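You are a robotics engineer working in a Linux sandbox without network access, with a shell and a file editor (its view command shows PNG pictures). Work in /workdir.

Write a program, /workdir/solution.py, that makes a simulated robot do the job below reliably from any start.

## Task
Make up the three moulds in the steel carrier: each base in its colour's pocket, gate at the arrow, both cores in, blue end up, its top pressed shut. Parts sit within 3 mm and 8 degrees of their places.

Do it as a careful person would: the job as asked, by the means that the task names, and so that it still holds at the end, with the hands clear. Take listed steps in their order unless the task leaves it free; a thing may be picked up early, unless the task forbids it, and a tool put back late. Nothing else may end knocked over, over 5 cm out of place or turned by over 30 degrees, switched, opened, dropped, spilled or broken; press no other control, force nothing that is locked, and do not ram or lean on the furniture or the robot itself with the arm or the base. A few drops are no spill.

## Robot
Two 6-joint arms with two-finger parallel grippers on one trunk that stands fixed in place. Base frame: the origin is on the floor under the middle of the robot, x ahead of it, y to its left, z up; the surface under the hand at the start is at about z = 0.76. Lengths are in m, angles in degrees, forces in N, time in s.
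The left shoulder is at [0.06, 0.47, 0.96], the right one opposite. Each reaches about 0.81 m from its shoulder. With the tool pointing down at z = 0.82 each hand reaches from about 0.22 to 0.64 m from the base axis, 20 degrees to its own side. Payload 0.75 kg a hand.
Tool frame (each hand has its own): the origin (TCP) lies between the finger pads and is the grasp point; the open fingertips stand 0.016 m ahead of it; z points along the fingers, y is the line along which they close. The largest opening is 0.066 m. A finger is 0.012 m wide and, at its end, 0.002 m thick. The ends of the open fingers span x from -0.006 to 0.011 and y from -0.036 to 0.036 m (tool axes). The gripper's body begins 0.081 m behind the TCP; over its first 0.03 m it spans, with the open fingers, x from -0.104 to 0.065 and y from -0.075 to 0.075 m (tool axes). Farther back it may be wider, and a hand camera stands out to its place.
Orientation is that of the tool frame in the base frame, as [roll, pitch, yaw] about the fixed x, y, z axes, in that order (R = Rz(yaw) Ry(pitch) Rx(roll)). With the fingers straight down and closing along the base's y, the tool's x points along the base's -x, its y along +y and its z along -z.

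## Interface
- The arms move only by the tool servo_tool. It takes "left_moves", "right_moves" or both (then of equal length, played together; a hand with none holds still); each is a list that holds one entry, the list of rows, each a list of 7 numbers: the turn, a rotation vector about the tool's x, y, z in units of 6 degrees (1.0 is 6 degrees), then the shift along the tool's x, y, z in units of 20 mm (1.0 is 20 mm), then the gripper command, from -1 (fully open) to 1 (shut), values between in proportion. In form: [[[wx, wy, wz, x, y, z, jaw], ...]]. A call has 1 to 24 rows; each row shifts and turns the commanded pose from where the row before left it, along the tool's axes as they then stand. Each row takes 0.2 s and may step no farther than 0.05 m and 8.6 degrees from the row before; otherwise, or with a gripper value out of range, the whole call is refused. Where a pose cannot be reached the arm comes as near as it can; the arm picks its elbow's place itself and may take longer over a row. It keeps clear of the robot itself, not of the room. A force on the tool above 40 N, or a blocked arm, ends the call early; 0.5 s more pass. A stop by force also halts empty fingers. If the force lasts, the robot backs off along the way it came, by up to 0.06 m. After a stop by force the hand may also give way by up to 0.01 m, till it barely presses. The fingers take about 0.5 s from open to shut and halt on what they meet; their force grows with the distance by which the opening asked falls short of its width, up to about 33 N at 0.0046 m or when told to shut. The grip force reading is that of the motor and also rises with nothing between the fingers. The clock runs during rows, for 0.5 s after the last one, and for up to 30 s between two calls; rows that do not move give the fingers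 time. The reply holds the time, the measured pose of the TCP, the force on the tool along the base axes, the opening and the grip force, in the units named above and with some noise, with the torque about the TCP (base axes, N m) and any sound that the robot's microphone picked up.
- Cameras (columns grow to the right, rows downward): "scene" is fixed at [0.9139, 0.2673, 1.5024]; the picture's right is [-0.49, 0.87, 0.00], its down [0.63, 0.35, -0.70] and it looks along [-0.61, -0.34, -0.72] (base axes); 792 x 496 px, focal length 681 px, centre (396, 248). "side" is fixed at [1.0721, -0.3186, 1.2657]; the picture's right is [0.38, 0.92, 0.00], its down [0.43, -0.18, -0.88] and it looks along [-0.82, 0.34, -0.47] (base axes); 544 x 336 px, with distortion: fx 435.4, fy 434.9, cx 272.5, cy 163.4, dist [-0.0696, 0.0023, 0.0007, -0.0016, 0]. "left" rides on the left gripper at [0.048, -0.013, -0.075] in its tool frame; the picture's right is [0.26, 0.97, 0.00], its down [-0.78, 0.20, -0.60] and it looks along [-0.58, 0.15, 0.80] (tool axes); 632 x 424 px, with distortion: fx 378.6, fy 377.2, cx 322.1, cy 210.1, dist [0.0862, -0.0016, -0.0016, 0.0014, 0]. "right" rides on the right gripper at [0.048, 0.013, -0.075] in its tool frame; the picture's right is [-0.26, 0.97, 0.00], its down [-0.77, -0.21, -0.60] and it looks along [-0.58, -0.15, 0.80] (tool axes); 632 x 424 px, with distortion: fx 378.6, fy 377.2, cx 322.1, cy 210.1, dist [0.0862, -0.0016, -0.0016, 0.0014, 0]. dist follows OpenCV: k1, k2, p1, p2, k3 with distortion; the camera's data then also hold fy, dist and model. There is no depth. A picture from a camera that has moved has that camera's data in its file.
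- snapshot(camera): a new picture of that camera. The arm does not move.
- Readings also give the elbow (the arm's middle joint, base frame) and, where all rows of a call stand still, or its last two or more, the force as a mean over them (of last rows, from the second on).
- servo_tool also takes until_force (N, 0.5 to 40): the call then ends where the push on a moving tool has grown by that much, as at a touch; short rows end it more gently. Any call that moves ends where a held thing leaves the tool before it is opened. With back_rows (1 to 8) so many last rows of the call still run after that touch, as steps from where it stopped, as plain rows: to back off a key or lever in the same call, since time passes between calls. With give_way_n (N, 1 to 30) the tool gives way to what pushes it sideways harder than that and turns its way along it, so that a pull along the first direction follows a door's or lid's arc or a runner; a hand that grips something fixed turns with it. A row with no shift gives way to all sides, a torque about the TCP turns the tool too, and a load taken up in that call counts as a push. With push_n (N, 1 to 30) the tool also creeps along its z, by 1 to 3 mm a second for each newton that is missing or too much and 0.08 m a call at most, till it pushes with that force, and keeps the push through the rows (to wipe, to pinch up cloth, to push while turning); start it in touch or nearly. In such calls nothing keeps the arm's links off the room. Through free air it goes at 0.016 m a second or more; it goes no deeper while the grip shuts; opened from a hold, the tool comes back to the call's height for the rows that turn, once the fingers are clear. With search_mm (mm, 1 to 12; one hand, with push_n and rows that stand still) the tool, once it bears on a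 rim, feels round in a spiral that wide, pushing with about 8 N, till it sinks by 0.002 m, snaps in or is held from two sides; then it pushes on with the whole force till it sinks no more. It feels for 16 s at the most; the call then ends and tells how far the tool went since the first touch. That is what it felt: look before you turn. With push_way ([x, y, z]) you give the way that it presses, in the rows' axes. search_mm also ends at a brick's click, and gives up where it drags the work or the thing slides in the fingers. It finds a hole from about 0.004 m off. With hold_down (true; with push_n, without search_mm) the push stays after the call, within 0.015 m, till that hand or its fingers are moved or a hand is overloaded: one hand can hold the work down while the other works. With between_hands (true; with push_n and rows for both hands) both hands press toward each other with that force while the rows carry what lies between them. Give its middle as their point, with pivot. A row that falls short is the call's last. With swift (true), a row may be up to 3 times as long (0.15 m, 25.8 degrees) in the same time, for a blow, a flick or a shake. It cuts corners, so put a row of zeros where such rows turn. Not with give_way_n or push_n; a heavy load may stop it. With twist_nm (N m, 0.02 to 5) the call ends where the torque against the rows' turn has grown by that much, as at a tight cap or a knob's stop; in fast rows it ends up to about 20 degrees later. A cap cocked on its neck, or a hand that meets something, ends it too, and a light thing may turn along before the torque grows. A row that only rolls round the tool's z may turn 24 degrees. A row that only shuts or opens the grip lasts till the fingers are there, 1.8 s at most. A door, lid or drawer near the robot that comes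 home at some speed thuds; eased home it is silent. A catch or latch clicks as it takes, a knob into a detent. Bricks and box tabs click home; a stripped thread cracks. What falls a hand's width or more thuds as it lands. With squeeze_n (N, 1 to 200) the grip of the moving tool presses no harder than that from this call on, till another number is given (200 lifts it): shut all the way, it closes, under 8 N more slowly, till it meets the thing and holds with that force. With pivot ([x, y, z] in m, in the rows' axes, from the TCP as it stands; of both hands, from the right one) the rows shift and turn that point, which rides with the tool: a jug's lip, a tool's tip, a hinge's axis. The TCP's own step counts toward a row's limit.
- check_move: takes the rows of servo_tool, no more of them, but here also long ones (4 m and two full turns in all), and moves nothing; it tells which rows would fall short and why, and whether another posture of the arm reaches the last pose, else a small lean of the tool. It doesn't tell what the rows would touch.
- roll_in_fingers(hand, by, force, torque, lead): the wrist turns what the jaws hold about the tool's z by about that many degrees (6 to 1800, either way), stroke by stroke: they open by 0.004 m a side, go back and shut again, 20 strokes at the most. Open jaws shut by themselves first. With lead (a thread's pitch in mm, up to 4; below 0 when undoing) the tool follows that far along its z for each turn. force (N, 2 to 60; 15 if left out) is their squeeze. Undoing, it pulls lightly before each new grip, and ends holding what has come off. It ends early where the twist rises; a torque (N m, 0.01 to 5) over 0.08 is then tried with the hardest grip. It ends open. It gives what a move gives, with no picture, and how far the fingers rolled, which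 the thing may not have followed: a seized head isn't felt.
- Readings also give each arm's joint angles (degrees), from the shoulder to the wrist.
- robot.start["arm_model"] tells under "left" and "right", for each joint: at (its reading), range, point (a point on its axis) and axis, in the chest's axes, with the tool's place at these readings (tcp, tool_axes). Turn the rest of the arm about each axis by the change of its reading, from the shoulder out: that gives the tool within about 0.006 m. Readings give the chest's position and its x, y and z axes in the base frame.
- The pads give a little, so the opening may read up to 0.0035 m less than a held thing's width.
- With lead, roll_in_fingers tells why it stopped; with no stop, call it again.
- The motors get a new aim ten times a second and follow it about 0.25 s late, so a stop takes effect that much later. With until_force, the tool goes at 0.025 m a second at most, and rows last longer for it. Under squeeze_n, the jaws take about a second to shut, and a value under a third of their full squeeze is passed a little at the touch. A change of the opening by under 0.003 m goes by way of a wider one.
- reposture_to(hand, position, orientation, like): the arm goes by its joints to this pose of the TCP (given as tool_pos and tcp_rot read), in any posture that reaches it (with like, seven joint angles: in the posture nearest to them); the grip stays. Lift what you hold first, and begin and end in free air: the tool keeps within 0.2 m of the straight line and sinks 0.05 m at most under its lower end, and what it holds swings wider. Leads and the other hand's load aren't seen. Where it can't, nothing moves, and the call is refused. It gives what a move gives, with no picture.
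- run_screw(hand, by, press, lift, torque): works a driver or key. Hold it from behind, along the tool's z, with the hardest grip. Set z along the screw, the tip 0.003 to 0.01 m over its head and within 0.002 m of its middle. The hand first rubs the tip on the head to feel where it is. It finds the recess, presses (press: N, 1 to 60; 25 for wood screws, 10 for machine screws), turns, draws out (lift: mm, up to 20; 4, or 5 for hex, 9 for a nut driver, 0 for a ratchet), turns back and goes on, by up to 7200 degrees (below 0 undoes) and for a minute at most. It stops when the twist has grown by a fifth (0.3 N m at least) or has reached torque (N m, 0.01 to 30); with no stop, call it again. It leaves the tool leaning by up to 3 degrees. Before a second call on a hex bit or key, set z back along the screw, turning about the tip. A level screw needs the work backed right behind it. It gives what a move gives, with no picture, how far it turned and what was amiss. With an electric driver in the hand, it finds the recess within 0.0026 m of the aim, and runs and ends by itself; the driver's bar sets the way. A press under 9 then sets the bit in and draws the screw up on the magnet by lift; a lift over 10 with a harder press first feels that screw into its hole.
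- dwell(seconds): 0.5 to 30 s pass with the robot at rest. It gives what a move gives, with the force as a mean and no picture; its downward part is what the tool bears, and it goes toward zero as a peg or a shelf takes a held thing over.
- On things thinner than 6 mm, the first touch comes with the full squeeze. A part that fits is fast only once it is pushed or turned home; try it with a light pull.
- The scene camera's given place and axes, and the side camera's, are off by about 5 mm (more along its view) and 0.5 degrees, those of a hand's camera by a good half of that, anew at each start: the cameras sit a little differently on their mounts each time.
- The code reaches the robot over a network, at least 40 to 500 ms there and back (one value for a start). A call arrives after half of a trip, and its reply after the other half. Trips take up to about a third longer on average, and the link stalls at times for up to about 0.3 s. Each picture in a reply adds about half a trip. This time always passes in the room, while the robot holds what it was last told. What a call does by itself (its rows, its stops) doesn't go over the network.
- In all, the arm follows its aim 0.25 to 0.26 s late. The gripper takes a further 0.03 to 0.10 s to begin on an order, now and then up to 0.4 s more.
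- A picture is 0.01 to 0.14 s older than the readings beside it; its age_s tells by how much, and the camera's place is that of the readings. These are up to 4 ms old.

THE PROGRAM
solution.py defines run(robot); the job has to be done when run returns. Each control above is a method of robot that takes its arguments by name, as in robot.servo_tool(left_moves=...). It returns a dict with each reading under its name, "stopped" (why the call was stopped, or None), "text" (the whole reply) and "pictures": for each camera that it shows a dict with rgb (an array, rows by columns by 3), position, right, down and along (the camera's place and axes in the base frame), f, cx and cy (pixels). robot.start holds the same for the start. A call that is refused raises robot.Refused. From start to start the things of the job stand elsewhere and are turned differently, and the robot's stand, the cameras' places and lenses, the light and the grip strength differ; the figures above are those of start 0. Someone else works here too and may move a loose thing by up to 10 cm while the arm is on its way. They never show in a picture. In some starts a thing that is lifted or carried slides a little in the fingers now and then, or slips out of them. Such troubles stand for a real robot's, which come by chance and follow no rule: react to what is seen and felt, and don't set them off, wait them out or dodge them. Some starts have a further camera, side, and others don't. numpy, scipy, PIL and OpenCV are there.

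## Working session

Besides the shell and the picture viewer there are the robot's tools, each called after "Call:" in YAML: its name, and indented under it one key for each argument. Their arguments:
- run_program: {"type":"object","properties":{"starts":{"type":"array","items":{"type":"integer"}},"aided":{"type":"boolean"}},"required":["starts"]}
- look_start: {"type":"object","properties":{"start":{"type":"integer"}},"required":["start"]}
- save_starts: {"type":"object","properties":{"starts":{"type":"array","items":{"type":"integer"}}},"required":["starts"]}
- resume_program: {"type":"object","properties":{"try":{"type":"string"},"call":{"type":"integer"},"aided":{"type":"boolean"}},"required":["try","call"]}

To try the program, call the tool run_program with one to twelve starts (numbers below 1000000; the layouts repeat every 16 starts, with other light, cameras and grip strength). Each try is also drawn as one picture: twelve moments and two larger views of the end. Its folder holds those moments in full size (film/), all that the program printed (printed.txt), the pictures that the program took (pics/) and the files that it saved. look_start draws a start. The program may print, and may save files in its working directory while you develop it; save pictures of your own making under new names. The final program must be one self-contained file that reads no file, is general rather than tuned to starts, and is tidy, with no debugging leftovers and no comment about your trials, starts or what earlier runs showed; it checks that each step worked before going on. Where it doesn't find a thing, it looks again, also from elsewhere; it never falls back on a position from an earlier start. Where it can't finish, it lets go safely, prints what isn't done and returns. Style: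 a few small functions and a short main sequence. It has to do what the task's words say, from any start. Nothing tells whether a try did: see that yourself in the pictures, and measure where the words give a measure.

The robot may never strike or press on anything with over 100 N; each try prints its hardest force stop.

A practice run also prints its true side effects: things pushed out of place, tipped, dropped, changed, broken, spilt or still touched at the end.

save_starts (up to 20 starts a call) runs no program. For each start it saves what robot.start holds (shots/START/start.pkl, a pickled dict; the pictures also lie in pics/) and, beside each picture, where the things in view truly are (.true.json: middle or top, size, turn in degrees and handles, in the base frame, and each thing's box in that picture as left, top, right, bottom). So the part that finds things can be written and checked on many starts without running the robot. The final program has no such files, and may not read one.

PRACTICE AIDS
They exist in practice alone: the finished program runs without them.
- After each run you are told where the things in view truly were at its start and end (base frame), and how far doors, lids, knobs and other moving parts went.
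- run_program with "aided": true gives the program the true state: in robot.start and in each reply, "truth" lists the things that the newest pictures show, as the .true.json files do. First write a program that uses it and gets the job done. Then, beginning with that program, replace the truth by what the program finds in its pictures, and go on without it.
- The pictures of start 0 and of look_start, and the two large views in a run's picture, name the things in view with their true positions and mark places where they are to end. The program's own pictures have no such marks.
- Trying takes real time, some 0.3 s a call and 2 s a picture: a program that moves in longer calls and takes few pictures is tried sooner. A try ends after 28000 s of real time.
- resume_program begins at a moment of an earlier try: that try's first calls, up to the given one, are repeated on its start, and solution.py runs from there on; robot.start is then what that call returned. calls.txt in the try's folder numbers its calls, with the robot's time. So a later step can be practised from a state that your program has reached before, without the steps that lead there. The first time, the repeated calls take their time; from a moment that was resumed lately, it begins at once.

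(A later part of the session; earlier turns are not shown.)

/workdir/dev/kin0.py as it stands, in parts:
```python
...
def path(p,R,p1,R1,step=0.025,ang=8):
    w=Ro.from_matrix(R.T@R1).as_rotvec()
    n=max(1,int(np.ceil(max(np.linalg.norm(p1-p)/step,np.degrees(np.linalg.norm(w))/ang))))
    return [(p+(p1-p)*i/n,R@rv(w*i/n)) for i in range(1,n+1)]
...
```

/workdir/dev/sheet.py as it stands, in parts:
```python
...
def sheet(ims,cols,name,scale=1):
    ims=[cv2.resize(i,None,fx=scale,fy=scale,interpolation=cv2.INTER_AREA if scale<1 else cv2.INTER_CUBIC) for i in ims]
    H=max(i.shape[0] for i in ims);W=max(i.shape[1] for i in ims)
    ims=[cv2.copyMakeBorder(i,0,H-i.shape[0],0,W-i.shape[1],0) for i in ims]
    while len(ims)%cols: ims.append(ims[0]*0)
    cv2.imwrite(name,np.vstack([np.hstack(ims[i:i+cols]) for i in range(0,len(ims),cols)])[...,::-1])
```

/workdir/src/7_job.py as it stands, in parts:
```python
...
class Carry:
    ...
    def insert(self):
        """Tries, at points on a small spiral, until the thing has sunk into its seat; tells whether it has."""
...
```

```bash
cd /workdir; cat src/7_*.py; cat dev/hook.py
```

```text
# ---------------------------------------------------------------- the job

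ENTRY = {"base": 8 * MM, "top": 14 * MM, "broad": 18 * MM, "narrow": 18 * MM}    # depth of each seat
PRESS_FORCE = 27
ROUNDS = 50                                             # steps of work at the most; the job takes about 20
SEARCH_PLACES = [*product((0.3, 0.42, 0.54), np.arange(-0.36, 0.37, 0.12)), (0.32, 0.46), (0.32, -0.46)]
CHANCE = np.random.default_rng(0)


def travel(bench, arm, T):
    """Brings the tool above the pose T, passing over everything with what it holds."""
    for other in bench.arms:
        if other is not arm:
            other.park()
    hanging = replace(arm.held, T=arm.in_hand).corners() if arm.held else apply(PAD, [[0, 0, 15 * MM]])
    z = bench.travel_height() - min((hanging @ tool[2, :3]).min() for tool in (arm.tool, T))
    return (arm.rise(z) and (arm.aim_known or arm.swing(shift(z=15 * MM) @ arm.tool))
            and arm.go(shift(z=max(z - T[2, 3], 0)) @ T, 30 * MM))


def look_at(bench, x, y, height):
    """Shows a place on the table to the hand that reaches it best, each time from another side."""
    views = [(abs(lean) + 20 * CHANCE.random() + 100 * norm(T[:3, 3] - arm.shoulder), arm, T)
             for arm, heading, lean in product(bench.arms, range(-180, 180, 30), range(-30, 31, 15))
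             if arm.room(T := arm.viewpoint(x, y, height, heading, lean)) > 0 and not intrusion(T)]
    if views:
        _, arm, T = min(views, key=lambda view: view[0])
        arm.jaw = WIDE_OPEN
        if apart(arm.tool, T)[0] > 0.15:
            arm.park()
        travel(bench, arm, T)
        return bench.look(arm)


def search(bench, looks):
    """Looks for the things that are not on the map: at each hint of them, at their like, all over the table."""
    def been_there(x, y):
        return sum(np.hypot(x - a, y - b) < 25 * MM for a, b in bench.visited)

    for _ in range(looks):
        paints = bench.missing()
        if not paints:
            bench.hints, bench.visited = [], []
            return
        alike = [thing for thing in bench.things if thing.colour in paints and not thing.holder]
        places = [(been_there(x, y), x, y, 0.13) for paint, x, y in bench.hints if paint in paints]
        places += [(2 * been_there(x, y) + 1.5, x, y, 0.21) for x, y in SEARCH_PLACES]
        places += [(2 * been_there(x, y) + 1.7, x, y, 0.13) for x, y, _ in (thing.middle for thing in alike)]
        _, x, y, height = min(places, key=lambda place: place[0] + np.hypot(place[1] - 0.42, place[2]))
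        bench.visited.append((x, y))
        if shot := look_at(bench, x, y, height):
            for thing in alike:
                if thing in bench.things and norm(thing.middle[:2] - [x, y]) < 10 * MM:
                    bench.identify(shot, thing)
            if been_there(x, y) > 1:
                for new in discover(shot, bench.things, bench.missing(), ASKEW, floors=FLOORS):
                    bench.add(new)


def pick(bench, move):
    """Looks closely at the thing and, if it is as planned, grips it. Tells whether it is held."""
    arm, planned = move.arm, levelled(move.thing)
    arm.jaw = WIDE_OPEN
    travel(bench, arm, shift(z=55 * MM) @ planned @ move.grip @ shift(move.thing.size[1] / 2))
    thing = bench.identify(bench.look(arm), move.thing)
    if thing is None or thing.kind != move.thing.kind or np.any(np.greater(apart(thing.T, planned), (10 * MM, 12 * DEG))):
        return False
    arm.jaw = min(move.width + PLAY, WIDE_OPEN)
    depth = thing.corners()[:, 2].max() - (levelled(thing) @ move.grip @ PAD)[2, 3] + 6 * MM
    arm.go(shift(z=depth + 6 * MM) @ levelled(thing) @ move.grip)
    bench.look(arm)
    target = levelled(thing) @ move.grip
    if thing in bench.things and thing.score > 0.55:
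        arm.settle(shift(z=depth + 3 * MM) @ target, 2 * MM)
        if arm.lower(target, free=True) < 3 * MM:
            arm.settle(target, 1.2 * MM, 4)
            arm.open_to(0)
            if -5 * MM < arm.opening - move.width < 2 * MM:
                arm.held, arm.in_hand, thing.seen_from = thing, inv(arm.tool) @ levelled(thing), Thing.seen_from
                return True
            arm.open_to(move.width + PLAY)
    bench.failed.append(target)
    arm.rise(arm.tool[2, 3] + 30 * MM)
    return False


class Carry:
    """A held thing on its way to its goal, which moves with the holder's place on the map."""

    def __init__(self, bench, move):
        self.bench, self.arm, self.thing, self.width = bench, move.arm, move.arm.held, move.width
        self.origin, self.holder, self.relative = levelled(self.thing), move.holder, move.goal

    @property
    def goal(self):
        return self.holder.T @ self.relative if self.holder else self.relative

    @property
    def miss(self):
        """The turn and shift, in the base's axes, by which the thing is off its goal."""
        now, goal = self.arm.tool @ self.arm.in_hand, self.goal
        return np.r_[log(now @ inv(goal))[:3], (now - goal)[:3, 3]]

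    @property
    def held(self):
        return self.arm.opening > self.width - 6 * MM

    def target(self, above):
        return shift(z=above) @ self.goal @ inv(self.arm.in_hand)

    def look(self):
        """Renews all poses by a picture; tells whether the thing is still held and can reach its goal."""
        if self.held:
            self.bench.look(self.arm)
        return (self.held and self.thing.score > 0.4 and self.holder in (None, *self.bench.things)
                and self.arm.room(self.target(0)) > -3 * DEG)

    def arrive(self):
        """Brings the thing high over its goal. A base or a top hides its seat, so it stops beside it for a look."""
        if self.holder and self.thing.kind not in CORES and POCKETS[self.thing.colour]:
            beside = (self.holder.holder or self.holder).T[:3, 0] * POCKETS[self.thing.colour]
            stops = [shift(*side * beside) @ self.target(30 * MM) for side in (-1, 1)]
            for stop in [stop for stop in stops if self.arm.room(stop) > 0][:1]:
                travel(self.bench, self.arm, stop)
                self.look()
        if self.held:
            travel(self.bench, self.arm, self.target(30 * MM))
        return self.look()

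    def line_up(self, above, aside):
        """Brings the thing over its goal, and that much aside, until a picture shows it there."""
        for _ in range(4):
            self.arm.go(shift(*aside) @ self.target(above))
            self.arm.settle(shift(*aside) @ self.target(above), 0.6 * MM, 4)
            if not self.look():
                return False
            if norm(self.miss[3:5] - aside) < 0.8 * MM and norm(self.miss[:3]) < 1.2 * DEG:
                break
        return True

    def insert(self):
        """Tries, at points on a small spiral, until the thing has sunk into its seat; tells whether it has."""
        entry = ENTRY[self.thing.kind]
        for attempt in range(12):
            aside = 0.45 * MM * np.sqrt(attempt) * np.array([np.cos(2.4 * attempt), np.sin(2.4 * attempt)])
            if not ((attempt % 3 or self.arrive()) and self.line_up(entry + 4 * MM, aside)):
                break
            for _ in range(3):
                self.arm.lower(shift(*aside) @ self.target(-3 * MM))
                self.bench.look(self.arm, in_seat=True)
                if not self.held or not 2 * MM < self.miss[5] < entry - 2 * MM:
                    break
                aside = np.zeros(2)
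            if self.held and self.miss[5] < 0.42 * entry:
                return True
        self.bench.failed.append(self.target(0))
        return False

    def set_down(self):
        """Stands the thing on its goal if that is a clear spot, else on another one or back where it was."""
        def clear(T):
            below = cells(replace(self.thing, T=T).corners())
            return self.arm.room(T @ inv(self.arm.in_hand)) > -DEG and not heights[below].any() and self.bench.bare[below].all()

        for attempt in range(3):
            heights = self.bench.heights(self.thing, 2 * MM)
            if not self.held or (attempt and clear(self.goal)):
                break
            if self.holder or not clear(self.goal):
                face = max(FACES, key=lambda face: face[2, :3] @ self.goal[2, :3])
                spots = (resting(self.thing.kind, x, y, yaw * DEG, face) for (x, y, _), yaw
                         in product(bare_spots(self.bench, self.thing, heights), range(0, 360, 30)))
                self.holder, self.relative = None, next(filter(clear, spots), self.origin)
            self.arrive()
        if self.held:
            self.arm.go(self.target(10 * MM))
            self.look()
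            self.arm.lower(self.target(-3 * MM))

    def release(self):
        """Opens the fingers and backs off to where the camera shows the thing."""
        arm = self.arm
        self.thing.T = self.goal if self.thing.holder else arm.tool @ arm.in_hand
        arm.held = None
        arm.open_to(self.width + PLAY)
        arm.go(shift(z=30 * MM) @ arm.tool, 10 * MM)
        arm.jaw = WIDE_OPEN
        arm.go(shift(z=15 * MM) @ arm.tool @ shift(self.thing.size[1] / 2))


def place(bench, move):
    """Carries the held thing to its goal, lets it go there and checks how it sits."""
    carry = Carry(bench, move)
    arm, thing = carry.arm, carry.thing
    arm.go(shift(z=30 * MM) @ arm.tool, 10 * MM)
    if carry.look() and move.holder and carry.insert():
        thing.holder = move.holder
    else:
        carry.set_down()
    dropped = not carry.held
    carry.release()
    thing.score = 0.0
    if not dropped:
        bench.look(arm)
    if thing.score < 0.55 or (thing.holder and not sits_in(thing, thing.holder)):
        bench.forget(thing)


def press(bench, top):
    """Presses a top home with the shut fingertips; tells whether it has come down on its base."""
    touches = [(abs(pitch) + 30 * np.exp(-room / (6 * DEG)) + 500 * intrusion(top.T @ T), arm, T)
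               for arm, heading, pitch in product(bench.arms, range(0, 360, 30), range(-30, 31, 5))
               for T in [shift(0, -3 * MM, top.size[2]) @ turn("z", heading * DEG) @ DOWN @ turn("y", pitch * DEG) @ inv(TIP)]
               if (room := arm.room(levelled(top) @ T)) > 0]
    if not touches:
        return False
    _, arm, touch = min(touches, key=lambda option: option[0])
    arm.jaw = WIDE_OPEN
    travel(bench, arm, shift(z=40 * MM) @ levelled(top) @ touch)
    bench.look(arm)
    if top in bench.things and top.score > 0.55:
        home = seat_of("top", top.holder, top.colour) @ touch
        arm.open_to(0)
        arm.settle(shift(z=6 * MM) @ home, 2 * MM)
        for beyond in range(6, 31, 4):
            if not arm.go(shift(z=-beyond * MM) @ home, 4 * MM, free=False) or arm.force[2] > PRESS_FORCE:
                top.shut = arm.tool[2, 3] - home[2, 3] < MM
                break
        arm.go(shift(z=40 * MM) @ home, 10 * MM)
        arm.open_to(WIDE_OPEN)
        bench.look(arm)
    top.shut &= top.score > 0.55 and sits_in(top, top.holder)
    return top.shut


def next_move(bench):
    """The cheapest move of those next in turn: bases, cores, tops. A thing that lies on others goes first."""
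    for kinds in ["base"], CORES, ["top"]:
        moves = [plan(bench, thing, bench.holders_for(thing)) for thing in bench.things
                 if thing.kind in kinds and not thing.holder and bench.holders_for(thing)]
        if any(moves):
            return min(filter(None, moves), key=lambda move: (not bench.heights(move.thing, 0)[cells(move.thing.middle)], move.cost))


def unfinished(bench):
    """What is still to be done, in words."""
    left = []
    for colour in POCKETS:
        base = next((base for base in bench.find("base", colour) if base.holder), None)
        left += [f"{colour} base not in its pocket"] * (base is None)
        left += [f"no {kind} core in the {colour} base" for kind in CORES if not (base and bench.find(kind, holder=base))]
        left += [f"{colour} top not pressed shut"] * (not any(top.shut for top in bench.find("top", colour)))
    return left


def work(bench):
    """Does one step of the job; tells whether there was one that could be done."""
    search(bench, 8)
    move = next_move(bench)
    if move is None:
        return any([press(bench, top) for top in bench.find("top") if top.holder and not top.shut])
    if pick(bench, move):
        place(bench, move)
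    return True


def run(robot):
    arms = [Arm(robot, "left"), Arm(robot, "right")]
    bench = Bench(arms)
    for arm, picture in survey(arms):
        bench.update(arm.shot(picture, WIDE_OPEN))
    idle = 0
    for _ in range(ROUNDS):
        idle = 0 if work(bench) else idle + 1
        if idle > 3 or not unfinished(bench):
            break
    for arm in arms:
        arm.park()
    print("Not done: " + "; ".join(unfinished(bench)) if unfinished(bench) else "All three moulds are made up.")
"""development wrapper: logs what the program does"""
import sys;sys.path.insert(0,'/workdir/dev')
import dbg,pickle,numpy as np,time,cv2,os,traceback
np.set_printoptions(precision=1,suppress=True,linewidth=220,sign=' ')
def install(S,robot):
    f=open('log.txt','w',buffering=1); os.makedirs('o',exist_ok=True); st=dict(n=0,clock=0,truth=None,calls=0)
    def P(*a): print('%4d'%st['clock'],*a,file=f)
    def d(t): 
        return '%s/%s %s y%.0f t%.0f s%.2f%s'%(t.kind,t.colour[:2],(t.middle-[0,0,S.TABLE])*1000,np.degrees(np.arctan2(t.T[1,0],t.T[0,0])),np.degrees(np.arccos(np.clip(t.T[2,2],-1,1))),t.score,' in '+t.holder.colour if t.holder else ' sunk'*bool(t.seen_from>S.TABLE))
    def rel(A,B): return S.log(S.inv(A)@B)*([57.3]*3+[1000]*3)
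    def wrap(o,name,after=None,before=None):
        g=getattr(o,name)
        def h(*a,**k):
            b=before(*a,**k) if before else None
            r=g(*a,**k)
            if after: after(r,b,*a,**k)
            return r
        setattr(o,name,h)
    def take(r,b,a,reply):
        st['clock']=reply['clock']
        if reply.get('stopped'): P('   STOP',reply['stopped'])
        for l in reply.get('text','').split('\n'):
            if any(w in l.lower() for w in('sound','click','thud','short','slid','slip')): P('   TEXT',l[:200])
    wrap(S.Arm,'take',take)
    def go(r,b,a,T,*x,**k):
        t=a.tool; P('    go',a.side[0],'z%.1f'%((T[2,3]-S.TABLE)*1000),'err',(t-T)[:3,3]*1000,'%.1f'%np.degrees(S.apart(t,T)[1]),'F',np.array(a.reply[a.side+'_wrist_force']),'w%.1f'%(a.opening*1000),'' if k.get('free',True) else 'contact')
    wrap(S.Arm,'go',go)
    wrap(S.Arm,'open_to',lambda r,b,a,w:P('    jaw %.1f -> %.1f F%.0f'%(w*1000,a.opening*1000,a.reply[a.side+'_finger_force'])))
    ids={}
    def snapmap(B): return [{**t.__dict__,'weight':None,'id':ids.setdefault(t,len(ids)),'holder':ids.setdefault(t.holder,len(ids)) if t.holder else None} for t in B.things]
    def upd0(B,shot,held=None):
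        c=st.get('carry'); a=[a for a in B.arms if np.allclose(a.tool,shot.tool,atol=1e-4)]
        pickle.dump(dict(pic={k:v for k,v in shot.picture.items() if k!='rgb'},camera=S.inv(shot.view),tool=shot.tool,opening=a[0].opening if a else .066,side=a[0].side if a else None,
            things=snapmap(B),held=ids.get(held),holder=ids.get(c.holder) if c and held else None,truth=st['truth'],clock=st['clock']),open('o/look%03d.pkl'%(st['n']+1),'wb'))
        return {t:t.T.copy() for t in B.things}
    def upd(r,old,B,shot,held=None):
        st['n']+=1; cv2.imwrite('o/%03d.jpg'%st['n'],dbg.overlay(S,shot,B.things,1.25)[...,::-1])
        P('  look',st['n'],' '.join('%s%s %.2f%s'%(t.kind[:2],t.colour[:2],t.score,(t.T-old[t])[:3,3]*1000) for t in B.things if t in old and not np.allclose(t.T,old[t]) and (t.kind=='carrier' or np.linalg.norm(shot.tool[:2,3]-t.middle[:2])<0.05)))
        for t in B.things:
            if t not in old: P('    NEW',d(t))
        for t in old:
            if t not in B.things: P('    LOST',d(t))
        st['B']=B
    wrap(S.Bench,'update',upd,upd0)
    wrap(S.Bench,'follow_held',lambda r,b,B,a,shot,i:(P('    held %.2f'%a.held.score,(a.in_hand-b)[:3,3]*1000,rel(b,a.in_hand)[:3])),lambda B,a,shot,i:a.in_hand.copy())
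    wrap(S.Carry,'__init__',lambda r,b,c,*a:st.update(carry=c))
    wrap(S.Bench,'look',lambda r,b,B,a,in_seat=False:P('    miss',st['carry'].miss*([57.3]*3+[1000]*3),tr(st['carry'].thing,st['carry'].holder)) if in_seat else None)
    wrap(S.Carry,'look',lambda r,b,c:P('    miss',c.miss*([57.3]*3+[1000]*3),tr(c.thing,c.holder)))
    wrap(S,'look_at',None,lambda B,x,y,h:P('SEARCH',B.missing(),'%.3f %.3f %.2f'%(x,y,h)))
    def snap(r,b,*a,**k):
        if r.get('truth'): st['truth']=r['truth']
    wrap(robot,'snapshot',snap)
    def tr(t,h):
        T=st['truth']
        if not T: return ''
        T=T['things'] if isinstance(T,dict) else T
        def f(t):
            c=[u for u in T if (t.kind in u['name'].split()) and (t.kind in S.CORES+('carrier',) or t.colour in u['name'])]
            return min(c,key=lambda u:np.linalg.norm(np.array(u['centre'])-t.middle)) if c else None
        a=f(t); b=f(h) if h else None
        if a is None: return ''
        o='TRUE tilt %s yaw %s z %.0f'%(a['tilt'],a['yaw'],(a['centre'][2]-.76)*1000)
        if b: o+=' rel %s est %s z %.1f'%((np.array(a['centre'])-b['centre'])[:2]*1000,(t.middle-h.middle)[:2]*1000,(t.middle[2]-.76)*1000)
        return o
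    wrap(S.Bench,'identify',lambda r,b,B,shot,t:P('    identify',d(r) if r else None,'same' if r is t else ''))
    def cal(r,b,arms,si):
        n=len(si); r=r[:6*n].reshape(n,6); P('calib',[sum(s[0] is a for s in si) for a in arms],'med',np.median(abs(r),0),'out',int((abs(r).max(1)>5).sum()))
        for a in arms: P('  ',a.side,'%.2f'%a.mount_score,a.errors*np.r_[[57.3]*12,[1000]*6])
    wrap(S,'calibrate',cal)
    wrap(S,'survey',lambda r,b,arms:pickle.dump(dict(start=robot.start,pics=[(a.side,p) for a,p in r]),open('survey.pkl','wb')))
    def nm(m,b,B):
        try: pickle.dump(dict(things=[{**t.__dict__,'holder':B.things.index(t.holder) if t.holder else None} for t in B.things],bare=B.bare,table=B.table,arms=[(a.errors,a.mount) for a in B.arms]),open('o/state%03d.pkl'%st['n'],'wb'))
        except Exception as e: P('nostate',e)
        if m is None: P('NO MOVE'); return
        G=m.holder.T@m.goal if m.holder else m.goal; t=m.thing.T@m.grip; g=G@m.grip
        P('MOVE',m.arm.side,d(m.thing),'->',m.holder.colour if m.holder else 'spot',G[:2,3]*1000,'cost %.2f'%m.cost,'tilt %.0f %.0f'%tuple(np.degrees(np.arccos(np.clip([-t[2,2],-g[2,2]],-1,1)))),'w%.0f'%(m.width*1000),'q',np.degrees(m.arm.joints(g)).round(),'cpu %.1f'%(time.process_time()-b))
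    wrap(S,'next_move',nm,lambda B:time.process_time())
    wrap(S,'pick',lambda r,b,B,m:P('  picked' if r else '  NOT PICKED'))
    wrap(S,'press',lambda r,b,B,t:P('  PRESS',t.colour,t.shut,'' if t in B.things else 'gone','%.2f'%t.score,rel(S.seat_of('top',t.holder,t.colour),t.T),tr(t,t.holder)))
    wrap(S.Carry,'set_down',None,lambda c:P('  NOTE set_down instead') if c.holder else None)
    def pl(r,t,B,m):
        P('  PLACED' if t.holder is m.holder and t in B.things else '  NOT PLACED',d(t),rel(S.seat_of(t.kind,m.holder,t.colour),t.T) if m.holder else rel(m.goal,t.T),tr(t,m.holder))
    wrap(S,'place',pl,lambda B,m:m.arm.held)
    S.P=P; S.d=d; S.rel=rel; S.wrap=wrap; S.st=st
    return st
def run(robot,setup=None):
    S=dbg.load(); st=install(S,robot)
    if setup: setup(S)
    try: S.run(robot)
    except Exception: S.P(traceback.format_exc()); print(traceback.format_exc()[-600:])
    for t in st['B'].things: S.P('END',S.d(t))
    print('seated',sum(t.holder is not None for t in st['B'].things),'cpu %.0f'%time.process_time())

def restore(S,robot,run,state=None):
    """arms and bench as they were in an earlier try"""
    import glob
    run=glob.glob('/workdir/runs/'+run+'*')[0]; now=robot.start
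    f=sorted(glob.glob(run+'/o/state*.pkl'))[-1] if state is None else run+'/o/state%03d.pkl'%state
    D=pickle.load(open(f,'rb'))
    class R: start=pickle.load(open(run+'/survey.pkl','rb'))['start']
    arms=[S.Arm(R,h) for h in('left','right')]
    for a,(e,m) in zip(arms,D['arms']):
        a.robot=robot; a.errors,a.mount=e,m
        if now is not None and a.side+'_tool_pos' in now: a.take(now); a.aim=a.q+a.lead(a.q,0)
    B=S.Bench(arms); B.things=[S.Thing(**t) for t in D['things']]; B.bare=D['bare']
    if 'table' in D: B.table=D['table']
    for t in B.things: t.holder=None if t.holder is None else B.things[t.holder]
    return B
```

```bash
cd /workdir; ls runs/013_start44; head -80 runs/013_start44/log.txt | cut -c1-260
```

```text
calls.txt
film
film.png
log.txt
o
pics
printed.txt
solution.py
survey.pkl
   5     go l z225.8 err [-1.1  2.4 -0.7] 0.2 F [-4.2  3.5 -2. ] w66.2 
   8     go l z236.1 err [-0.1 -0.3 -0.6] 0.2 F [-6.7  7.7 -2.9] w66.2 
  11     go l z213.4 err [ 1.1 -0.7 -0.7] 0.3 F [-7.3  5.8 -2.2] w66.2 
  16     go l z215.1 err [ 1.7 -0.3 -0.5] 0.3 F [ 6.6 -4.9  0.8] w66.2 
  21     go l z215.1 err [-0.   0.7  0.4] 0.1 F [ 5.5 -6.6  1. ] w66.2 
  25     go l z120.0 err [-1.8  0.2 -0.8] 0.2 F [-3.4  8.  -0.2] w66.2 
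  30     go l z110.0 err [ 0.6  0.6  1.8] 0.3 F [ 3.9 -5.2 -2.6] w66.2 
  34     go l z114.0 err [ 0.1  0.4 -1.7] 0.3 F [ 3.8 -6.9 -0.9] w66.2 
  39     go l z133.2 err [-0.9  0.6  0. ] 0.3 F [-5.3 11.3 -1.9] w66.2 
  43     go l z121.3 err [ 0.   0.4 -0.6] 0.1 F [ 5.7 -5.1 -1.4] w66.2 
  47     go l z220.0 err [ 0.7 -0.5  1. ] 0.1 F [ 4.7 -2.9 -0.5] w66.2 
  49     go r z225.8 err [-1.3 -0.1 -0.4] 0.1 F [-4.9 -3.4 -1.9] w66.1 
  51     go r z236.1 err [ 0.6 -1.7  0.2] 0.4 F [-6.6 -7.9 -3.1] w66.1 
  54     go r z213.4 err [ 0.1 -0.2 -0.2] 0.2 F [-7.8 -6.9 -3.3] w66.1 
  58     go r z215.1 err [ 1.2  0.2  1.5] 0.6 F [ 6.5  5.4  2. ] w66.1 
  63     go r z215.1 err [-0.   0.1  1.1] 0.3 F [ 3.1  2.3  0. ] w66.1 
  67     go r z120.0 err [ 0.4  0.9  1.5] 0.4 F [ 0.4  1.9  1.8] w66.1 
  71     go r z110.0 err [-1.   1.8 -1.5] 0.3 F [ 5.3  7.2 -0.9] w66.1 
  75     go r z114.0 err [ 0.3  1.2 -0.4] 0.5 F [ 2.9  5.6 -1.7] w66.1 
  80     go r z133.2 err [-1.5 -1.4 -1.5] 0.3 F [-5.  -8.4 -0.2] w66.1 
  84     go r z121.3 err [-0.7  0.  -1. ] 0.4 F [ 6.2  6.6 -1.3] w66.1 
  87     go r z220.0 err [ 0.2 -1.5  1.4] 0.3 F [ 4.5  1.7  1.2] w66.1 
  87 calib [23, 7] med [ 0.5  0.8  0.4  0.4  0.4  0.7] out 1
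  87    left 0.97 [ 0.5  0.2 -0.6  4.5 -1.3 -0.6 -0.2 -0.4  0.2 -0.1  0.3 -0.  -4.   4.3  5.4 -0.1 -0.6 -1. ]
  87    right 1.00 [-6.   0.7  0.4  1.5  1.1 -4.9  0.   0.7 -6.9  0.9 -0.  -0.1 -2.1 -3.9 -2.9  0.1 39.3 -1.5]
  87   look 1 
  87     NEW carrier/st [ 464.7  194.9    7. ] y-91 t0 s0.95
  87     NEW base/pu [ 355.1  288.    12.8] y-75 t1 s0.99
  87   look 2 cast 0.96[-0.   0.1  0.1]
  87     NEW base/pi [ 345.   206.7   13.4] y-81 t1 s0.99
  87     NEW base/br [ 339.9  120.8   13.6] y159 t0 s0.99
  87     NEW top/br [ 338.9   27.4    7.2] y-91 t0 s0.99
  87     NEW broad/bl [ 425.3   44.9   14.6] y97 t0 s0.78
  87   look 3 cast 0.94[-0.1  0.1  0.2]
  87   look 4 cast 0.96[ 0.1  0.1 -0. ]
  87   look 5 cast 0.99[ 0.  -0.3 -0.1]
  87     NEW narrow/bl [429.4  -6.5  15.5] y49 t0 s0.92
  87     NEW narrow/bl [461.1 -52.3  19.6] y93 t0 s0.86 sunk
  87     NEW broad/bl [500.1 -10.9  19.9] y92 t0 s0.92 sunk
  87   look 6 tobr 1.00[ 0.5  1.1  2.4]
  87     NEW top/pu [351.9 -92.1   8.8] y-101 t0 s1.00
  87     NEW narrow/bl [352.9 -21.   14.8] y67 t0 s0.91
  87   look 7 cast 0.96[ 0.2  0.2  0.1] tobr 0.99[ 0.1 -0.2 -0.5]
  87   look 8 
  87   look 9 
  87   look 10 cast 0.93[-0.2  0.  -0. ] babr 0.98[-0.  -0.2  0.3]
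  87   look 11 
  87     NEW top/pi [ 354.3 -253.3    9.3] y91 t0 s0.99
  87   look 12 
  87     NEW top/pi [350.6 -93.3   9.7] y-101 t0 s1.00
  87     NEW broad/bl [500.  -91.9  19.9] y88 t0 s0.73 sunk
  87     LOST top/pu [351.7 -91.5   9.4] y-102 t0 s0.11
  87     LOST top/pi [ 354.3 -253.3    9.3] y91 t0 s0.19
  87   look 13 
  87   look 14 
  87     NEW narrow/bl [439.6 -64.4  20. ] y86 t0 s0.81 sunk
  87     NEW broad/bl [ 480.3 -103.5   20.2] y-91 t0 s0.84 sunk
  87     LOST narrow/bl [429.9  -5.1  15.8] y48 t0 s0.00
  87     LOST narrow/bl [352.2 -22.   14.5] y69 t0 s0.00
  87   look 15 
  87     NEW narrow/bl [427.8 -10.6  19. ] y47 t0 s0.83 sunk
  87     LOST narrow/bl [439.6 -64.4  20. ] y86 t0 s0.00 sunk
  87   look 16 topi 0.94[ 2.   1.7  0.9]
  87     NEW narrow/bl [353.8 -22.5  18.2] y68 t0 s0.89 sunk
  87   look 17 
  87   look 18 
  87   look 19 
  87     NEW top/pu [351.8 -91.1  10.6] y-101 t1 s0.99
  87     LOST top/pi [352.4 -91.8   9.7] y-101 t0 s0.11
  87   look 20 
  87     NEW top/pi [350.2 -93.6  10.4] y-101 t0 s1.00
  87     LOST broad/bl [ 480.3 -103.5   20.2] y-91 t0 s0.00 sunk
  87     LOST top/pu [351.8 -91.1  10.6] y-101 t1 s0.13
  87 SEARCH ['purple'] 0.363 -0.080 0.13
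 102     go r z130.0 err [ 0.2 -1.6 -0.7] 0.2 F [-4.9 -6.6 -1.3] w66.1 
 102   look 21 
 102 SEARCH ['purple'] 0.363 -0.080 0.13
 103     go r z130.0 err [ 1.  -0.8  0.4] 0.2 F [-4.5 -6.3 -0.8] w66.1 
 103   look 22 
 103     LOST top/pi [350.2 -93.6  10.4] y-101 t0 s0.28
```

```bash
cd /workdir; awk '$1>=725' runs/013_start29/log.txt | grep -v ' go ' | cut -c1-230 | head -150
```

```text
 728     held 0.99 [ 0.   0.1 -0. ] [-0.1 -0.1  0.1]
 728   look 131 cast 0.97[ 0.1 -0.1 -0. ] bapu 0.83[ 0.2 -0.2 -0. ] nabl 0.74[ 0.2 -0.2 -0. ] brbl 0.90[ 0.2 -0.1 -0. ]
 728     miss [ 0.1 -0.1 -0.  -0.   1.1  0.1] TRUE tilt 0 yaw -93.0 z 42 rel [ 0.  1.] est [-0.   1.1] z 42.0
 729     jaw 55.8 -> 56.2 F0
 732   look 132 cast 0.89[-0.4 -0.6 -0.5] bapu 1.00[-0.5 -0.4 -0.3] nabl 0.74[-0.5 -0.4 -0.3] brbl 0.90[-0.5 -0.4 -0.3] topu 1.00[-0.5 -0.4 -0.3]
 732   PLACED top/pu [ 387.9   52.9   41.6] y-93 t0 s1.00 in purple [ 0.1 -0.   0.  -0.  -0.  -0.1] TRUE tilt 0 yaw -93.0 z 42 rel [ 0.  0.] est [-0.  0.] z 41.6
 732 MOVE right top/pi [ 299.  -248.6   10.5] y-101 t0 s0.97 -> spot [ 318. -184.] cost 5.19 tilt 0 0 w46 q [ 48. -53. 100.  -1.  43. -77.] cpu 0.1
 743   look 133 topi 0.93[-0.9  0.5  1.3]
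 743     identify top/pi [ 298.1 -248.1   11.9] y-101 t0 s0.92 
 745   look 134 topi 0.94[ 0.3 -0.4 -1. ]
 757     jaw 0.0 -> 45.2 F32
 757   picked
 759     held 0.80 [-0.1  0.1 -0.4] [-0.1  0.9  0.1]
 759   look 135 
 759     miss [   0.7    1.2 -131.4  -18.9  -63.9   31.9] TRUE tilt 1 yaw -102.0 z 41
 768     held 0.99 [-0.1 -0.1  0.1] [-0.4 -0.3 -0.1]
 768   look 136 
 768     miss [-0.5 -0.5  0.3 -1.3 -0.3 72.2] TRUE tilt 0 yaw 30.0 z 82
 770     held 0.99 [-0.  0. -0.] [ 0.1 -0.  -0. ]
 770   look 137 
 770     miss [-0.6  0.1 -0.1 -3.2 -1.8  7.6] TRUE tilt 0 yaw 29.0 z 17
 774     jaw 55.8 -> 56.1 F0
 777   look 138 topi 1.00[-0.5  0.9  0.1]
 777   PLACED top/pi [ 318.4 -183.6   10.9] y30 t0 s1.00 [-0.3 -0.2 -0.2  0.6  0.1  0.9] TRUE tilt 0 yaw 29.0 z 10
 777 MOVE left top/pi [ 318.4 -183.6   10.9] y30 t0 s1.00 -> pink [ 394.4  200.1] cost 3.24 tilt 35 35 w46 q [-32. -29.  55. -14.  93. -28.] cpu 0.0
 798   look 139 topi 1.00[ 0.4  0.4 -0.4]
 798     identify top/pi [ 318.9 -183.2   10.5] y30 t0 s1.00 
 800   look 140 topi 0.99[ 0.2  0.3 -0.1]
 810     jaw 0.0 -> 45.2 F33
 810   picked
 812     held 0.98 [ 1.  -0.3  0.6] [-0.2 -0.1  0. ]
 812   look 141 
 812     miss [   0.7   -0.4  122.1  -75.8 -381.    -7.2] TRUE tilt 1 yaw 29.0 z 34 rel [ -80. -382.] est [ -75.8 -381.1] z 34.0
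 823    STOP stopped in row 16 (left hand): the held thing left the tool; the commanded pose is now the measured one
 823     miss [ -24.1  -14.6  -41.3    5.8 -135.5   43.5] TRUE tilt 1 yaw 29.0 z 34 rel [ -80. -382.] est [ -75.8 -381.1] z 34.0
 823     miss [ -24.1  -14.6  -41.3    5.8 -135.5   43.5] TRUE tilt 1 yaw 29.0 z 34 rel [ -80. -382.] est [ -75.8 -381.1] z 34.0
 823   NOTE set_down instead
 824     jaw 55.8 -> 56.3 F0
 827   NOT PLACED top/pi [ 399.4   69.2   83.6] y-138 t28 s0.00 [ 15.4 -23.5 -41.4 135.2  11.3  43.1] TRUE tilt 1 yaw 29.0 z 34 rel [ -80. -382.] est [   5.  -130.9] z 83.6
 827 SEARCH ['pink'] 0.399 0.069 0.13
 830   look 142 
 830 SEARCH ['pink'] 0.477 -0.071 0.13
 837   look 143 cast 0.76[ 0.1  0.6  0.4]
 837 SEARCH ['pink'] 0.462 -0.094 0.13
 841   look 144 
 841 SEARCH ['pink'] 0.399 0.069 0.13
 852   look 145 babr 0.58[ 0.2  0.6 -0.1] brbl 0.76[ 0.2  0.6 -0.1] tobr 0.94[ 0.1  1.1 -0.4]
 852 SEARCH ['pink'] 0.380 0.090 0.13
 854   look 146 cast 0.55[ 0.6  0.2  0.4] babr 0.89[ 0.8  0.2  0.6] nabl 1.00[ 0.8  0.2  0.6] brbl 0.76[ 0.8  0.2  0.6] tobr 0.98[ 0.7  0.4  1.3]
 854 SEARCH ['pink'] 0.477 -0.071 0.13
 864   look 147 
 864 SEARCH ['pink'] 0.380 0.090 0.13
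 873   look 148 cast 0.66[-0.1  0.3  0. ] babr 0.99[-0.1  0.2  0. ] nabl 1.00[-0.1  0.2  0. ] brbl 0.76[-0.1  0.2  0. ] tobr 0.99[-0.2  0.2  0.1]
 873 SEARCH ['pink'] 0.440 -0.100 0.13
 885   look 149 
 885 NO MOVE
 903   look 150 cast 0.64[ 0.   0.2  0.4] babr 0.98[-0.   0.1  0.4] nabl 1.00[-0.   0.2  0.4] brbl 0.76[-0.   0.1  0.4] tobr 0.98[-0.1  0.1  0.3]
 904     jaw 0.0 -> 0.1 F25
 918     jaw 66.0 -> 66.0 F0
 918   look 151 babr 0.72[ 1.  -1.1 -0.3] nabl 1.00[ 1.  -1.1 -0.3] brbl 0.76[ 1.  -1.1 -0.3] tobr 0.99[ 1.4 -1.4 -1.3]
 918   PRESS brown True  0.99 [ 0.2 -0.1  1.3 -0.5 -0.2  0. ] TRUE tilt 0 yaw -90.0 z 42 rel [ 0.  0.] est [-0.1  0.5] z 42.6
 920   look 152 
 920   PRESS purple False  0.43 [ 0.1 -0.   0.  -0.  -0.  -0.1] TRUE tilt 12 yaw -90.0 z 46 rel [ 0.  6.] est [-0.  -0.1] z 42.5
 920 MOVE right top/pi [460.8 -95.   19.6] y146 t165 s0.98 -> spot [291.3 -31. ] cost 9.46 tilt 38 45 w46 q [ 77. -29.  61. -44.  79. 119.] cpu 0.4
 937   look 153 topi 0.99[ 0.7 -0.8 -0.1]
 937     identify top/pi [461.4 -95.8  19.5] y146 t165 s0.99 same
 939   look 154 topi 0.97[-0.8 -0.2 -0.3]
 948     jaw 0.0 -> 45.3 F33
 948   picked
 949     held 0.96 [ 1.4  0.8 -0.4] [ 0.8  0.1 -0.2]
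 949   look 155 
 949     miss [ 85.5  31.4 -84.6 173.  -67.8  23.4] TRUE tilt 165 yaw 145.0 z 45
 958     held 0.91 [-0.3  0.   0. ] [-1.  -0.1 -0. ]
 958   look 156 
 958     miss [ 0.6  1.4  0.5 -0.8 -0.2 74.2] TRUE tilt 91 yaw -120.0 z 106
 960     held 0.87 [-0.2 -0.1  0.2] [-0.4 -0.5  0.1]
 960   look 157 
 960     miss [ 0.3  0.6  0.4 -1.2 -0.1  8.2] TRUE tilt 89 yaw -121.0 z 40
 964     jaw 55.8 -> 56.0 F0
 967   look 158 
 967   NOT PLACED top/pi [300.5 -34.4  32. ] y-120 t90 s0.00 [-0.2 -0.4 -0.1 -1.6 -0.1 -0.3] TRUE tilt 90 yaw -121.0 z 32
 967 SEARCH ['pink'] 0.301 -0.034 0.13
 976   look 159 
 976     NEW top/pi [300.6 -34.5  32.5] y60 t90 s0.97
 976 MOVE right top/pi [300.6 -34.5  32.5] y60 t90 s0.97 -> spot [ 270.   70.] cost 5.30 tilt 40 50 w46 q [  54.  -28.   69.   67.   49. -119.] cpu 1.5
 981   look 160 topi 1.00[-0.2 -0.2 -1.2]
 981     identify top/pi [300.4 -34.6  31.3] y-120 t90 s1.00 
 981   NOT PICKED
 981 MOVE right top/pi [300.4 -34.6  31.3] y-120 t90 s1.00 -> spot [ 272.   94.] cost 5.41 tilt 50 40 w46 q [ 79. -30.  67. -55.  38. -96.] cpu 1.5
 989   look 161 
 989     identify top/pi [300.4 -34.6  31.3] y-120 t90 s1.00 same
 990   look 162 
1002     jaw 0.0 -> 45.3 F32
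1002   picked
1004     held 0.92 [ 1.   0.5 -1.9] [-0.1 -1.6  0.2]
1004   look 163 
1004     miss [  -2.    92.7  -45.8   20.7 -127.    58.8] TRUE tilt 89 yaw -118.0 z 59
1011     held 0.95 [ 0.1  0.1  0.2] [ 0.3 -0.5 -0.2]
1011   look 164 cast 0.60[ 0.1 -0.1 -0.4]
1011     miss [-0.7  0.  -0.3 -2.9 -1.9 98.8] TRUE tilt 1 yaw -61.0 z 109
1013    TEXT right hand out of reach, approached as far as the arm can: row 4 (row 4: the arm would meet the robot's body; short by 0.016 m and 0.0 degrees)
1013     held 0.95 [-0. -0. -0.] [-0.  0. -0.]
1013   look 165 
1013     miss [-0.5 -0.  -0.4 -0.5 -0.4 51.2] TRUE tilt 0 yaw -61.0 z 61
1019     jaw 55.8 -> 55.5 F0
1022   look 166 cast 0.75[ 0.2 -0.1 -0.1]
1022     NEW top/pi [ 268.3   87.6   10.5] y-64 t0 s1.00
1022     LOST top/pi [ 271.3   87.3   58.9] y-60 t3 s0.10
1022   NOT PLACED top/pi [ 271.3   87.3   58.9] y-60 t3 s0.10 [-1.9 -2.3  0.1  5.9 -4.3 48.9] TRUE tilt 0 yaw -64.0 z 10
1022 MOVE left top/pi [ 268.3   87.6   10.5] y-64 t0 s1.00 -> pink [ 395.3  201.3] cost 1.31 tilt 0 0 w46 q [-40. -50.  87.   2.  51. -39.] cpu 0.0
1036   look 167 topi 1.00[-0.4  0.3 -0.7]
1036     identify top/pi [ 267.9   87.9    9.8] y-64 t0 s1.00 
1038   look 168 topi 1.00[-0.3  0.4  0.4]
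1045     jaw 0.0 -> 45.2 F33
1045   picked
1046     held 1.00 [-0.  -0.9 -0. ] [ 0.2 -1.  -0.1]
1046   look 169 
1046     miss [  -1.    -0.2   28.4 -127.4 -113.3   -3.6] TRUE tilt 1 yaw -64.0 z 38 rel [-128. -113.] est [-127.4 -113.2] z 38.7
1051     held 0.99 [ 0.   0.1  0.1] [-0.1  0.1  0.1]
1051   look 170 cast 0.76[ 0.1  0.6  0. ] babr 0.72[ 0.1  0.6  0. ] nabl 1.00[ 0.2  0.6  0. ] brbl 0.76[ 0.2  0.6  0. ] tobr 0.99[ 0.2  0.6  0. ]
1051     miss [  0.1   0.2   0.1  -3.7 -74.6  42.6] TRUE tilt 1 yaw -93.0 z 84 rel [ -4. -74.] est [ -3.7 -74.6] z 84.9
1053     held 0.99 [-0.  0. -0.] [ 0.1  0.2 -0. ]
1053   look 171 
1053     miss [ 0.3 -0.  -0.2 -0.3  0.8 41.2] TRUE tilt 1 yaw -93.0 z 83 rel [ 0.  1.] est [-0.3  0.7] z 83.6
1059     held 0.99 [ 0. -0. -0.] [-0.  -0.1  0. ]
1059   look 172 
1059     miss [-0.2 -0.1  0.2  1.6 -1.3 19.5] TRUE tilt 0 yaw -93.0 z 61 rel [ 2. -1.] est [ 1.5 -1.2] z 61.8
1061     held 0.99 [-0.  0. -0.] [ 0.  0. -0.]
1061   look 173 
1061     miss [-0.1  0.1  0.  -0.  -0.1 18.2] TRUE tilt 0 yaw -93.0 z 60 rel [ 1.  0.] est [ 0.  -0.1] z 60.6
1066     held 0.99 [-0.  0.  0.] [-0.1 -0.  -0. ]
1066   look 174 
1066     miss [ 0.   0.1 -0.1  0.2 -0.5  1. ] TRUE tilt 0 yaw -93.0 z 43 rel [ 1.  0.] est [ 0.2 -0.5] z 43.3
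1068     jaw 55.8 -> 55.6 F0
1071   look 175 cast 0.85[-0.4  0.5  0.6] bapi 0.95[-0.2  0.4  1. ] nabl 0.78[-0.2  0.5  1. ] brbl 0.70[-0.2  0.4  1. ] topi 0.99[-0.5  0.4  1.5]
1071   PLACED top/pi [ 394.8  202.3   43.8] y-93 t0 s0.99 in pink [ 0.   0.  -0.1  0.  -0.3  0.4] TRUE tilt 0 yaw -93.0 z 43 rel [ 0.  1.] est [-0.3 -0. ] z 43.8
1071 NO MOVE
1081   look 176 
1081   PRESS purple False  0.40 [ 0.1 -0.   0.  -0.  -0.  -0.1] TRUE tilt 12 yaw -90.0 z 46 rel [ 0.  5.] est [-0.  -0.1] z 42.6
1091   look 177 cast 0.89[ 0.  -0.3  0. ] bapi 1.00[ 0.1 -0.2 -0.1] nabl 0.78[ 0.1 -0.2 -0.1] brbl 0.70[ 0.1 -0.2 -0.1] topi 1.00[ 0.1 -0.2  0. ]
1093     jaw 0.0 -> 0.1 F25
1102     jaw 66.0 -> 65.6 F0
1102   look 178 cast 0.99[ 0.2 -0.4 -0.3] bapi 1.00[ 0.5 -0.3 -0.6] nabl 0.78[ 0.5 -0.3 -0.6] brbl 0.70[ 0.5 -0.3 -0.6] topi 1.00[ 0.6 -0.3 -0.9]
1102   PRESS pink True  1.00 [-0.  -0.  -0.1  0.  -0.2  0.3] TRUE tilt 0 yaw -93.0 z 42 rel [ 0.  0.] est [-0.2 -0. ] z 43.0
1102 NO MOVE
1112   look 179 
1112   PRESS purple False  0.48 [ 0.1 -0.   0.  -0.  -0.  -0.1] TRUE tilt 12 yaw -90.0 z 46 rel [ 0.  5.] est [-0. -0.] z 42.6
1112 NO MOVE
1114   look 180 
1114   PRESS purple False  0.50 [ 0.1 -0.   0.  -0.  -0.  -0.1] TRUE tilt 12 yaw -90.0 z 46 rel [ 0.  5.] est [-0. -0.] z 42.6
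```

```bash
cd /workdir; cat dev/rs.py dev/sheet.py dev/dbg.py dev/t5.py; python3 - <<'E'
import sys;sys.path.insert(0,'dev')
import cv2,glob
from sheet import sheet
ims=[cv2.imread('runs/013_start44/o/%03d.jpg'%k)[...,::-1] for k in (6,11,12,19)]
sheet(ims,2,'v/z.png',0.9)
E
awk '$1>=808 && $1<=828' runs/013_start29/log.txt | cut -c1-200; grep -n "" runs/013_start29/calls.txt | awk -F: '{print}' | grep -E " 8(1|2)[0-9]\.[0-9]" | cut -c1-250 | head -20
```

```text
import sys;sys.path.insert(0,'/workdir/dev')
import dbg,hook,pickle,numpy as np,glob,json,cv2
np.set_printoptions(precision=2,suppress=True,linewidth=200)
class NoRobot: start=None
def pics(run):
    for f in sorted(glob.glob(run+'/pics/*.json')):
        if '/000_' in f or 'true' in f: continue
        p=json.load(open(f)); p['file']=f[:-4]+'png'; yield f.split('_')[-1][:-5],p
def load(p): p=dict(p); p['rgb']=cv2.imread(p['file'])[...,::-1].copy(); return p
def first_bench(S,run):
    n=int(sorted(glob.glob(run+'/o/state*.pkl'))[0][-7:-4]); return hook.restore(S,NoRobot,run.split('/')[-1],n),n
import cv2,numpy as np
def sheet(ims,cols,name,scale=1):
    ims=[cv2.resize(i,None,fx=scale,fy=scale,interpolation=cv2.INTER_AREA if scale<1 else cv2.INTER_CUBIC) for i in ims]
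    H=max(i.shape[0] for i in ims);W=max(i.shape[1] for i in ims)
    ims=[cv2.copyMakeBorder(i,0,H-i.shape[0],0,W-i.shape[1],0) for i in ims]
    while len(ims)%cols: ims.append(ims[0]*0)
    cv2.imwrite(name,np.vstack([np.hstack(ims[i:i+cols]) for i in range(0,len(ims),cols)])[...,::-1])
import numpy as np,cv2,sys,glob,types
def load(parts='1_ 2_ 3_ 4_ 5_ 6_ 7_'.split()):
    m=types.ModuleType('sol'); sys.modules['sol']=m
    for f in sorted(glob.glob('/workdir/src/*.py')):
        if f.split('/')[-1][:2] in parts: exec(compile(open(f).read(),f,'exec'),m.__dict__)
    return m
def overlay(S,shot,things,k=1.5,blind=True):
    im=cv2.resize(shot.picture['rgb'],None,fx=k,fy=k,interpolation=cv2.INTER_CUBIC)
    if blind: cv2.drawContours(im,[np.int32(c*k) for c in cv2.findContours(np.uint8(~shot.blind),cv2.RETR_LIST,cv2.CHAIN_APPROX_SIMPLE)[0]],-1,(90,90,0),1)
    for t in things:
        X,_,_,vis=S.outlines(shot,[t],[u for u in things if u is not t])
        if not len(X): continue
        px=(shot.project(X)+.5)*k-.5
        for p in px: cv2.circle(im,tuple(np.int32(p*16)),12,(0,255,0),-1,cv2.LINE_AA,4)
        cv2.putText(im,'%s %.2f'%(t.kind[:2],t.score),tuple(np.int32(px.mean(0))),0,.45,(255,255,0),1,cv2.LINE_AA)
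    return im
def truth_things(S,tr):
    out=[]
    for t in tr:
        n=t['name'].split(); kind={'carrier':'carrier','base':'base','top':'top'}.get(n[-1]) or (n[0] if n[-1]=='core' else None)
        if kind: out.append((kind,n[0],np.array(t['centre']),t.get('yaw'),t.get('tilt')))
    return out
def compare(S,t,TT):
    c=[u for u in TT]; u=min(c,key=lambda u:np.linalg.norm(u[2]-t.middle)+0.03*((u[0] in S.CORES)!=(t.kind in S.CORES)))
    yaw=np.degrees(np.arctan2(t.T[1,0],t.T[0,0])); per=180 if t.kind in S.CORES else 360; dy=(yaw-(u[3] or 0)+per/2)%per-per/2
    tilt=np.degrees(np.arccos(np.clip(t.T[2,2],-1,1)))
    return u,(t.middle-u[2])*1000,dy,tilt
import sys;sys.path.insert(0,'/workdir/dev')
import dbg,pickle,numpy as np,time,glob,json,cv2
from sheet import sheet
S=dbg.load(); np.set_printoptions(precision=1,suppress=True,linewidth=200)
ims=[]
for f in sorted(glob.glob(sys.argv[1]+'/survey.pkl')):
    d=pickle.load(open(f,'rb')); s=int(f.split('start')[1].split('/')[0])%16; tr=[]
    for c in('scene','left','right','side'):
        try: tr+=json.load(open(f'shots/{s}/pics/000_{c}.true.json'))['things']
        except FileNotFoundError: pass
    TT=dbg.truth_things(S,tr)
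    class R: start=d['start']
    A={h:S.Arm(R,h) for h in('left','right')}; si=[]
    for h,p in d['pics']:
        a=A[h]; a.q=a.inverse(S.camera_of(p)@S.inv(a.given_mount)); shot=a.shot(p,0.066); tool,sc=S.fit_fingers(shot,0.066)
        if sc>a.mount_score: a.mount,a.mount_score=S.inv(shot.view@tool),sc
        si+=[S.sighting(a,shot,t) for t in S.discover(shot,[],S.POCKETS,S.spread(4,20,20,20),[True])]
    S.calibrate(list(A.values()),si); t0=time.time(); B=S.Bench(list(A.values()))
    for h,p in d['pics']: B.update(A[h].shot(p,0.066))
    print(s,len(si),len(B.things),B.missing(),'cpu %.1f'%(time.time()-t0),end=' ')
    for t in B.things:
        u,dd,dy,tilt=dbg.compare(S,t,TT)
        if u[0]!=t.kind or np.linalg.norm(dd)>12 or (abs(dy)>8 and not u[4]) or abs(dd[2])>2.5 or abs(tilt-(u[4] or 0))>10: print('|',t.kind,u[0],u[4],'%.2f'%t.score,dd,round(dy),round(tilt),end=' ')
    t0=time.time(); m=S.next_move(B); print('plan %.1f'%(time.time()-t0),m and (m.thing.kind,m.arm.side,round(m.cost,2)))
    im=np.dstack([B.bare*200,B.bare*200,B.heights(None,0.002)*7000]).astype(np.uint8)
    for x,y,_ in S.bare_spots(B,B.find('broad')[0],B.heights(None,.002)): r,c=S.cells(np.array([x,y])); cv2.circle(im,(int(c),int(r)),2,(255,0,0),-1)
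    ims.append(im[::-1,::-1][40:320,50:550])
sheet(ims,2 if len(ims)<5 else 3,'v/z.png',1.2 if len(ims)<5 else 1)
 808     go l z19.3 err [-1.5  0.3 -0.1] 0.1 F [-3.1  8.2  1.1] w55.9 
 809     go l z19.3 err [-0.  -0.   0.9] 0.1 F [-3.2 11.   2. ] w55.9 
 810     jaw 0.0 -> 45.2 F33
 810   picked
 812     go l z50.2 err [-0.6  1.4 -6.3] 0.8 F [ 0.1 -0.9 -4.2] w45.2 
 812     held 0.98 [ 1.  -0.3  0.6] [-0.2 -0.1  0. ]
 812   look 141 
 812     miss [   0.7   -0.4  122.1  -75.8 -381.    -7.2] TRUE tilt 1 yaw 29.0 z 34 rel [ -80. -382.] est [ -75.8 -381.1] z 34.0
 814     go l z94.4 err [ 1.5  0.1  0.5] 0.4 F [-0.2 -0.8 -3.9] w45.2 
 823    STOP stopped in row 16 (left hand): the held thing left the tool; the commanded pose is now the measured one
 823     go l z94.4 err [  4.7 -58.6   1.7] 50.0 F [-4.8  3.9 -1.5] w0.0 
 823     miss [ -24.1  -14.6  -41.3    5.8 -135.5   43.5] TRUE tilt 1 yaw 29.0 z 34 rel [ -80. -382.] est [ -75.8 -381.1] z 34.0
 823     miss [ -24.1  -14.6  -41.3    5.8 -135.5   43.5] TRUE tilt 1 yaw 29.0 z 34 rel [ -80. -382.] est [ -75.8 -381.1] z 34.0
 823   NOTE set_down instead
 824     jaw 55.8 -> 56.3 F0
 826     go l z125.9 err [ 2.6 -2.1  0. ] 1.3 F [ 0.3 -0.4 -3.5] w56.3 
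 827     go l z146.1 err [ 1.9 -2.5 -0. ] 0.9 F [ 8.3 -8.3 -1.5] w66.1 
 827   NOT PLACED top/pi [ 399.4   69.2   83.6] y-138 t28 s0.00 [ 15.4 -23.5 -41.4 135.2  11.3  43.1] TRUE tilt 1 yaw 29.0 z 34 rel [ -80. -382.] est [   5.  -130.9] z 83.6
 827 SEARCH ['pink'] 0.399 0.069 0.13
552:552 810.6 s servo_tool
553:553 812.3 s servo_tool
554:554 812.5 s snapshot
555:555 814.1 s servo_tool
556:556 819.6 s servo_tool
557:557 823.3 s servo_tool
558:558 824.6 s servo_tool
559:559 826.1 s servo_tool
560:560 827.6 s servo_tool
561:561 828.6 s reposture_to
```

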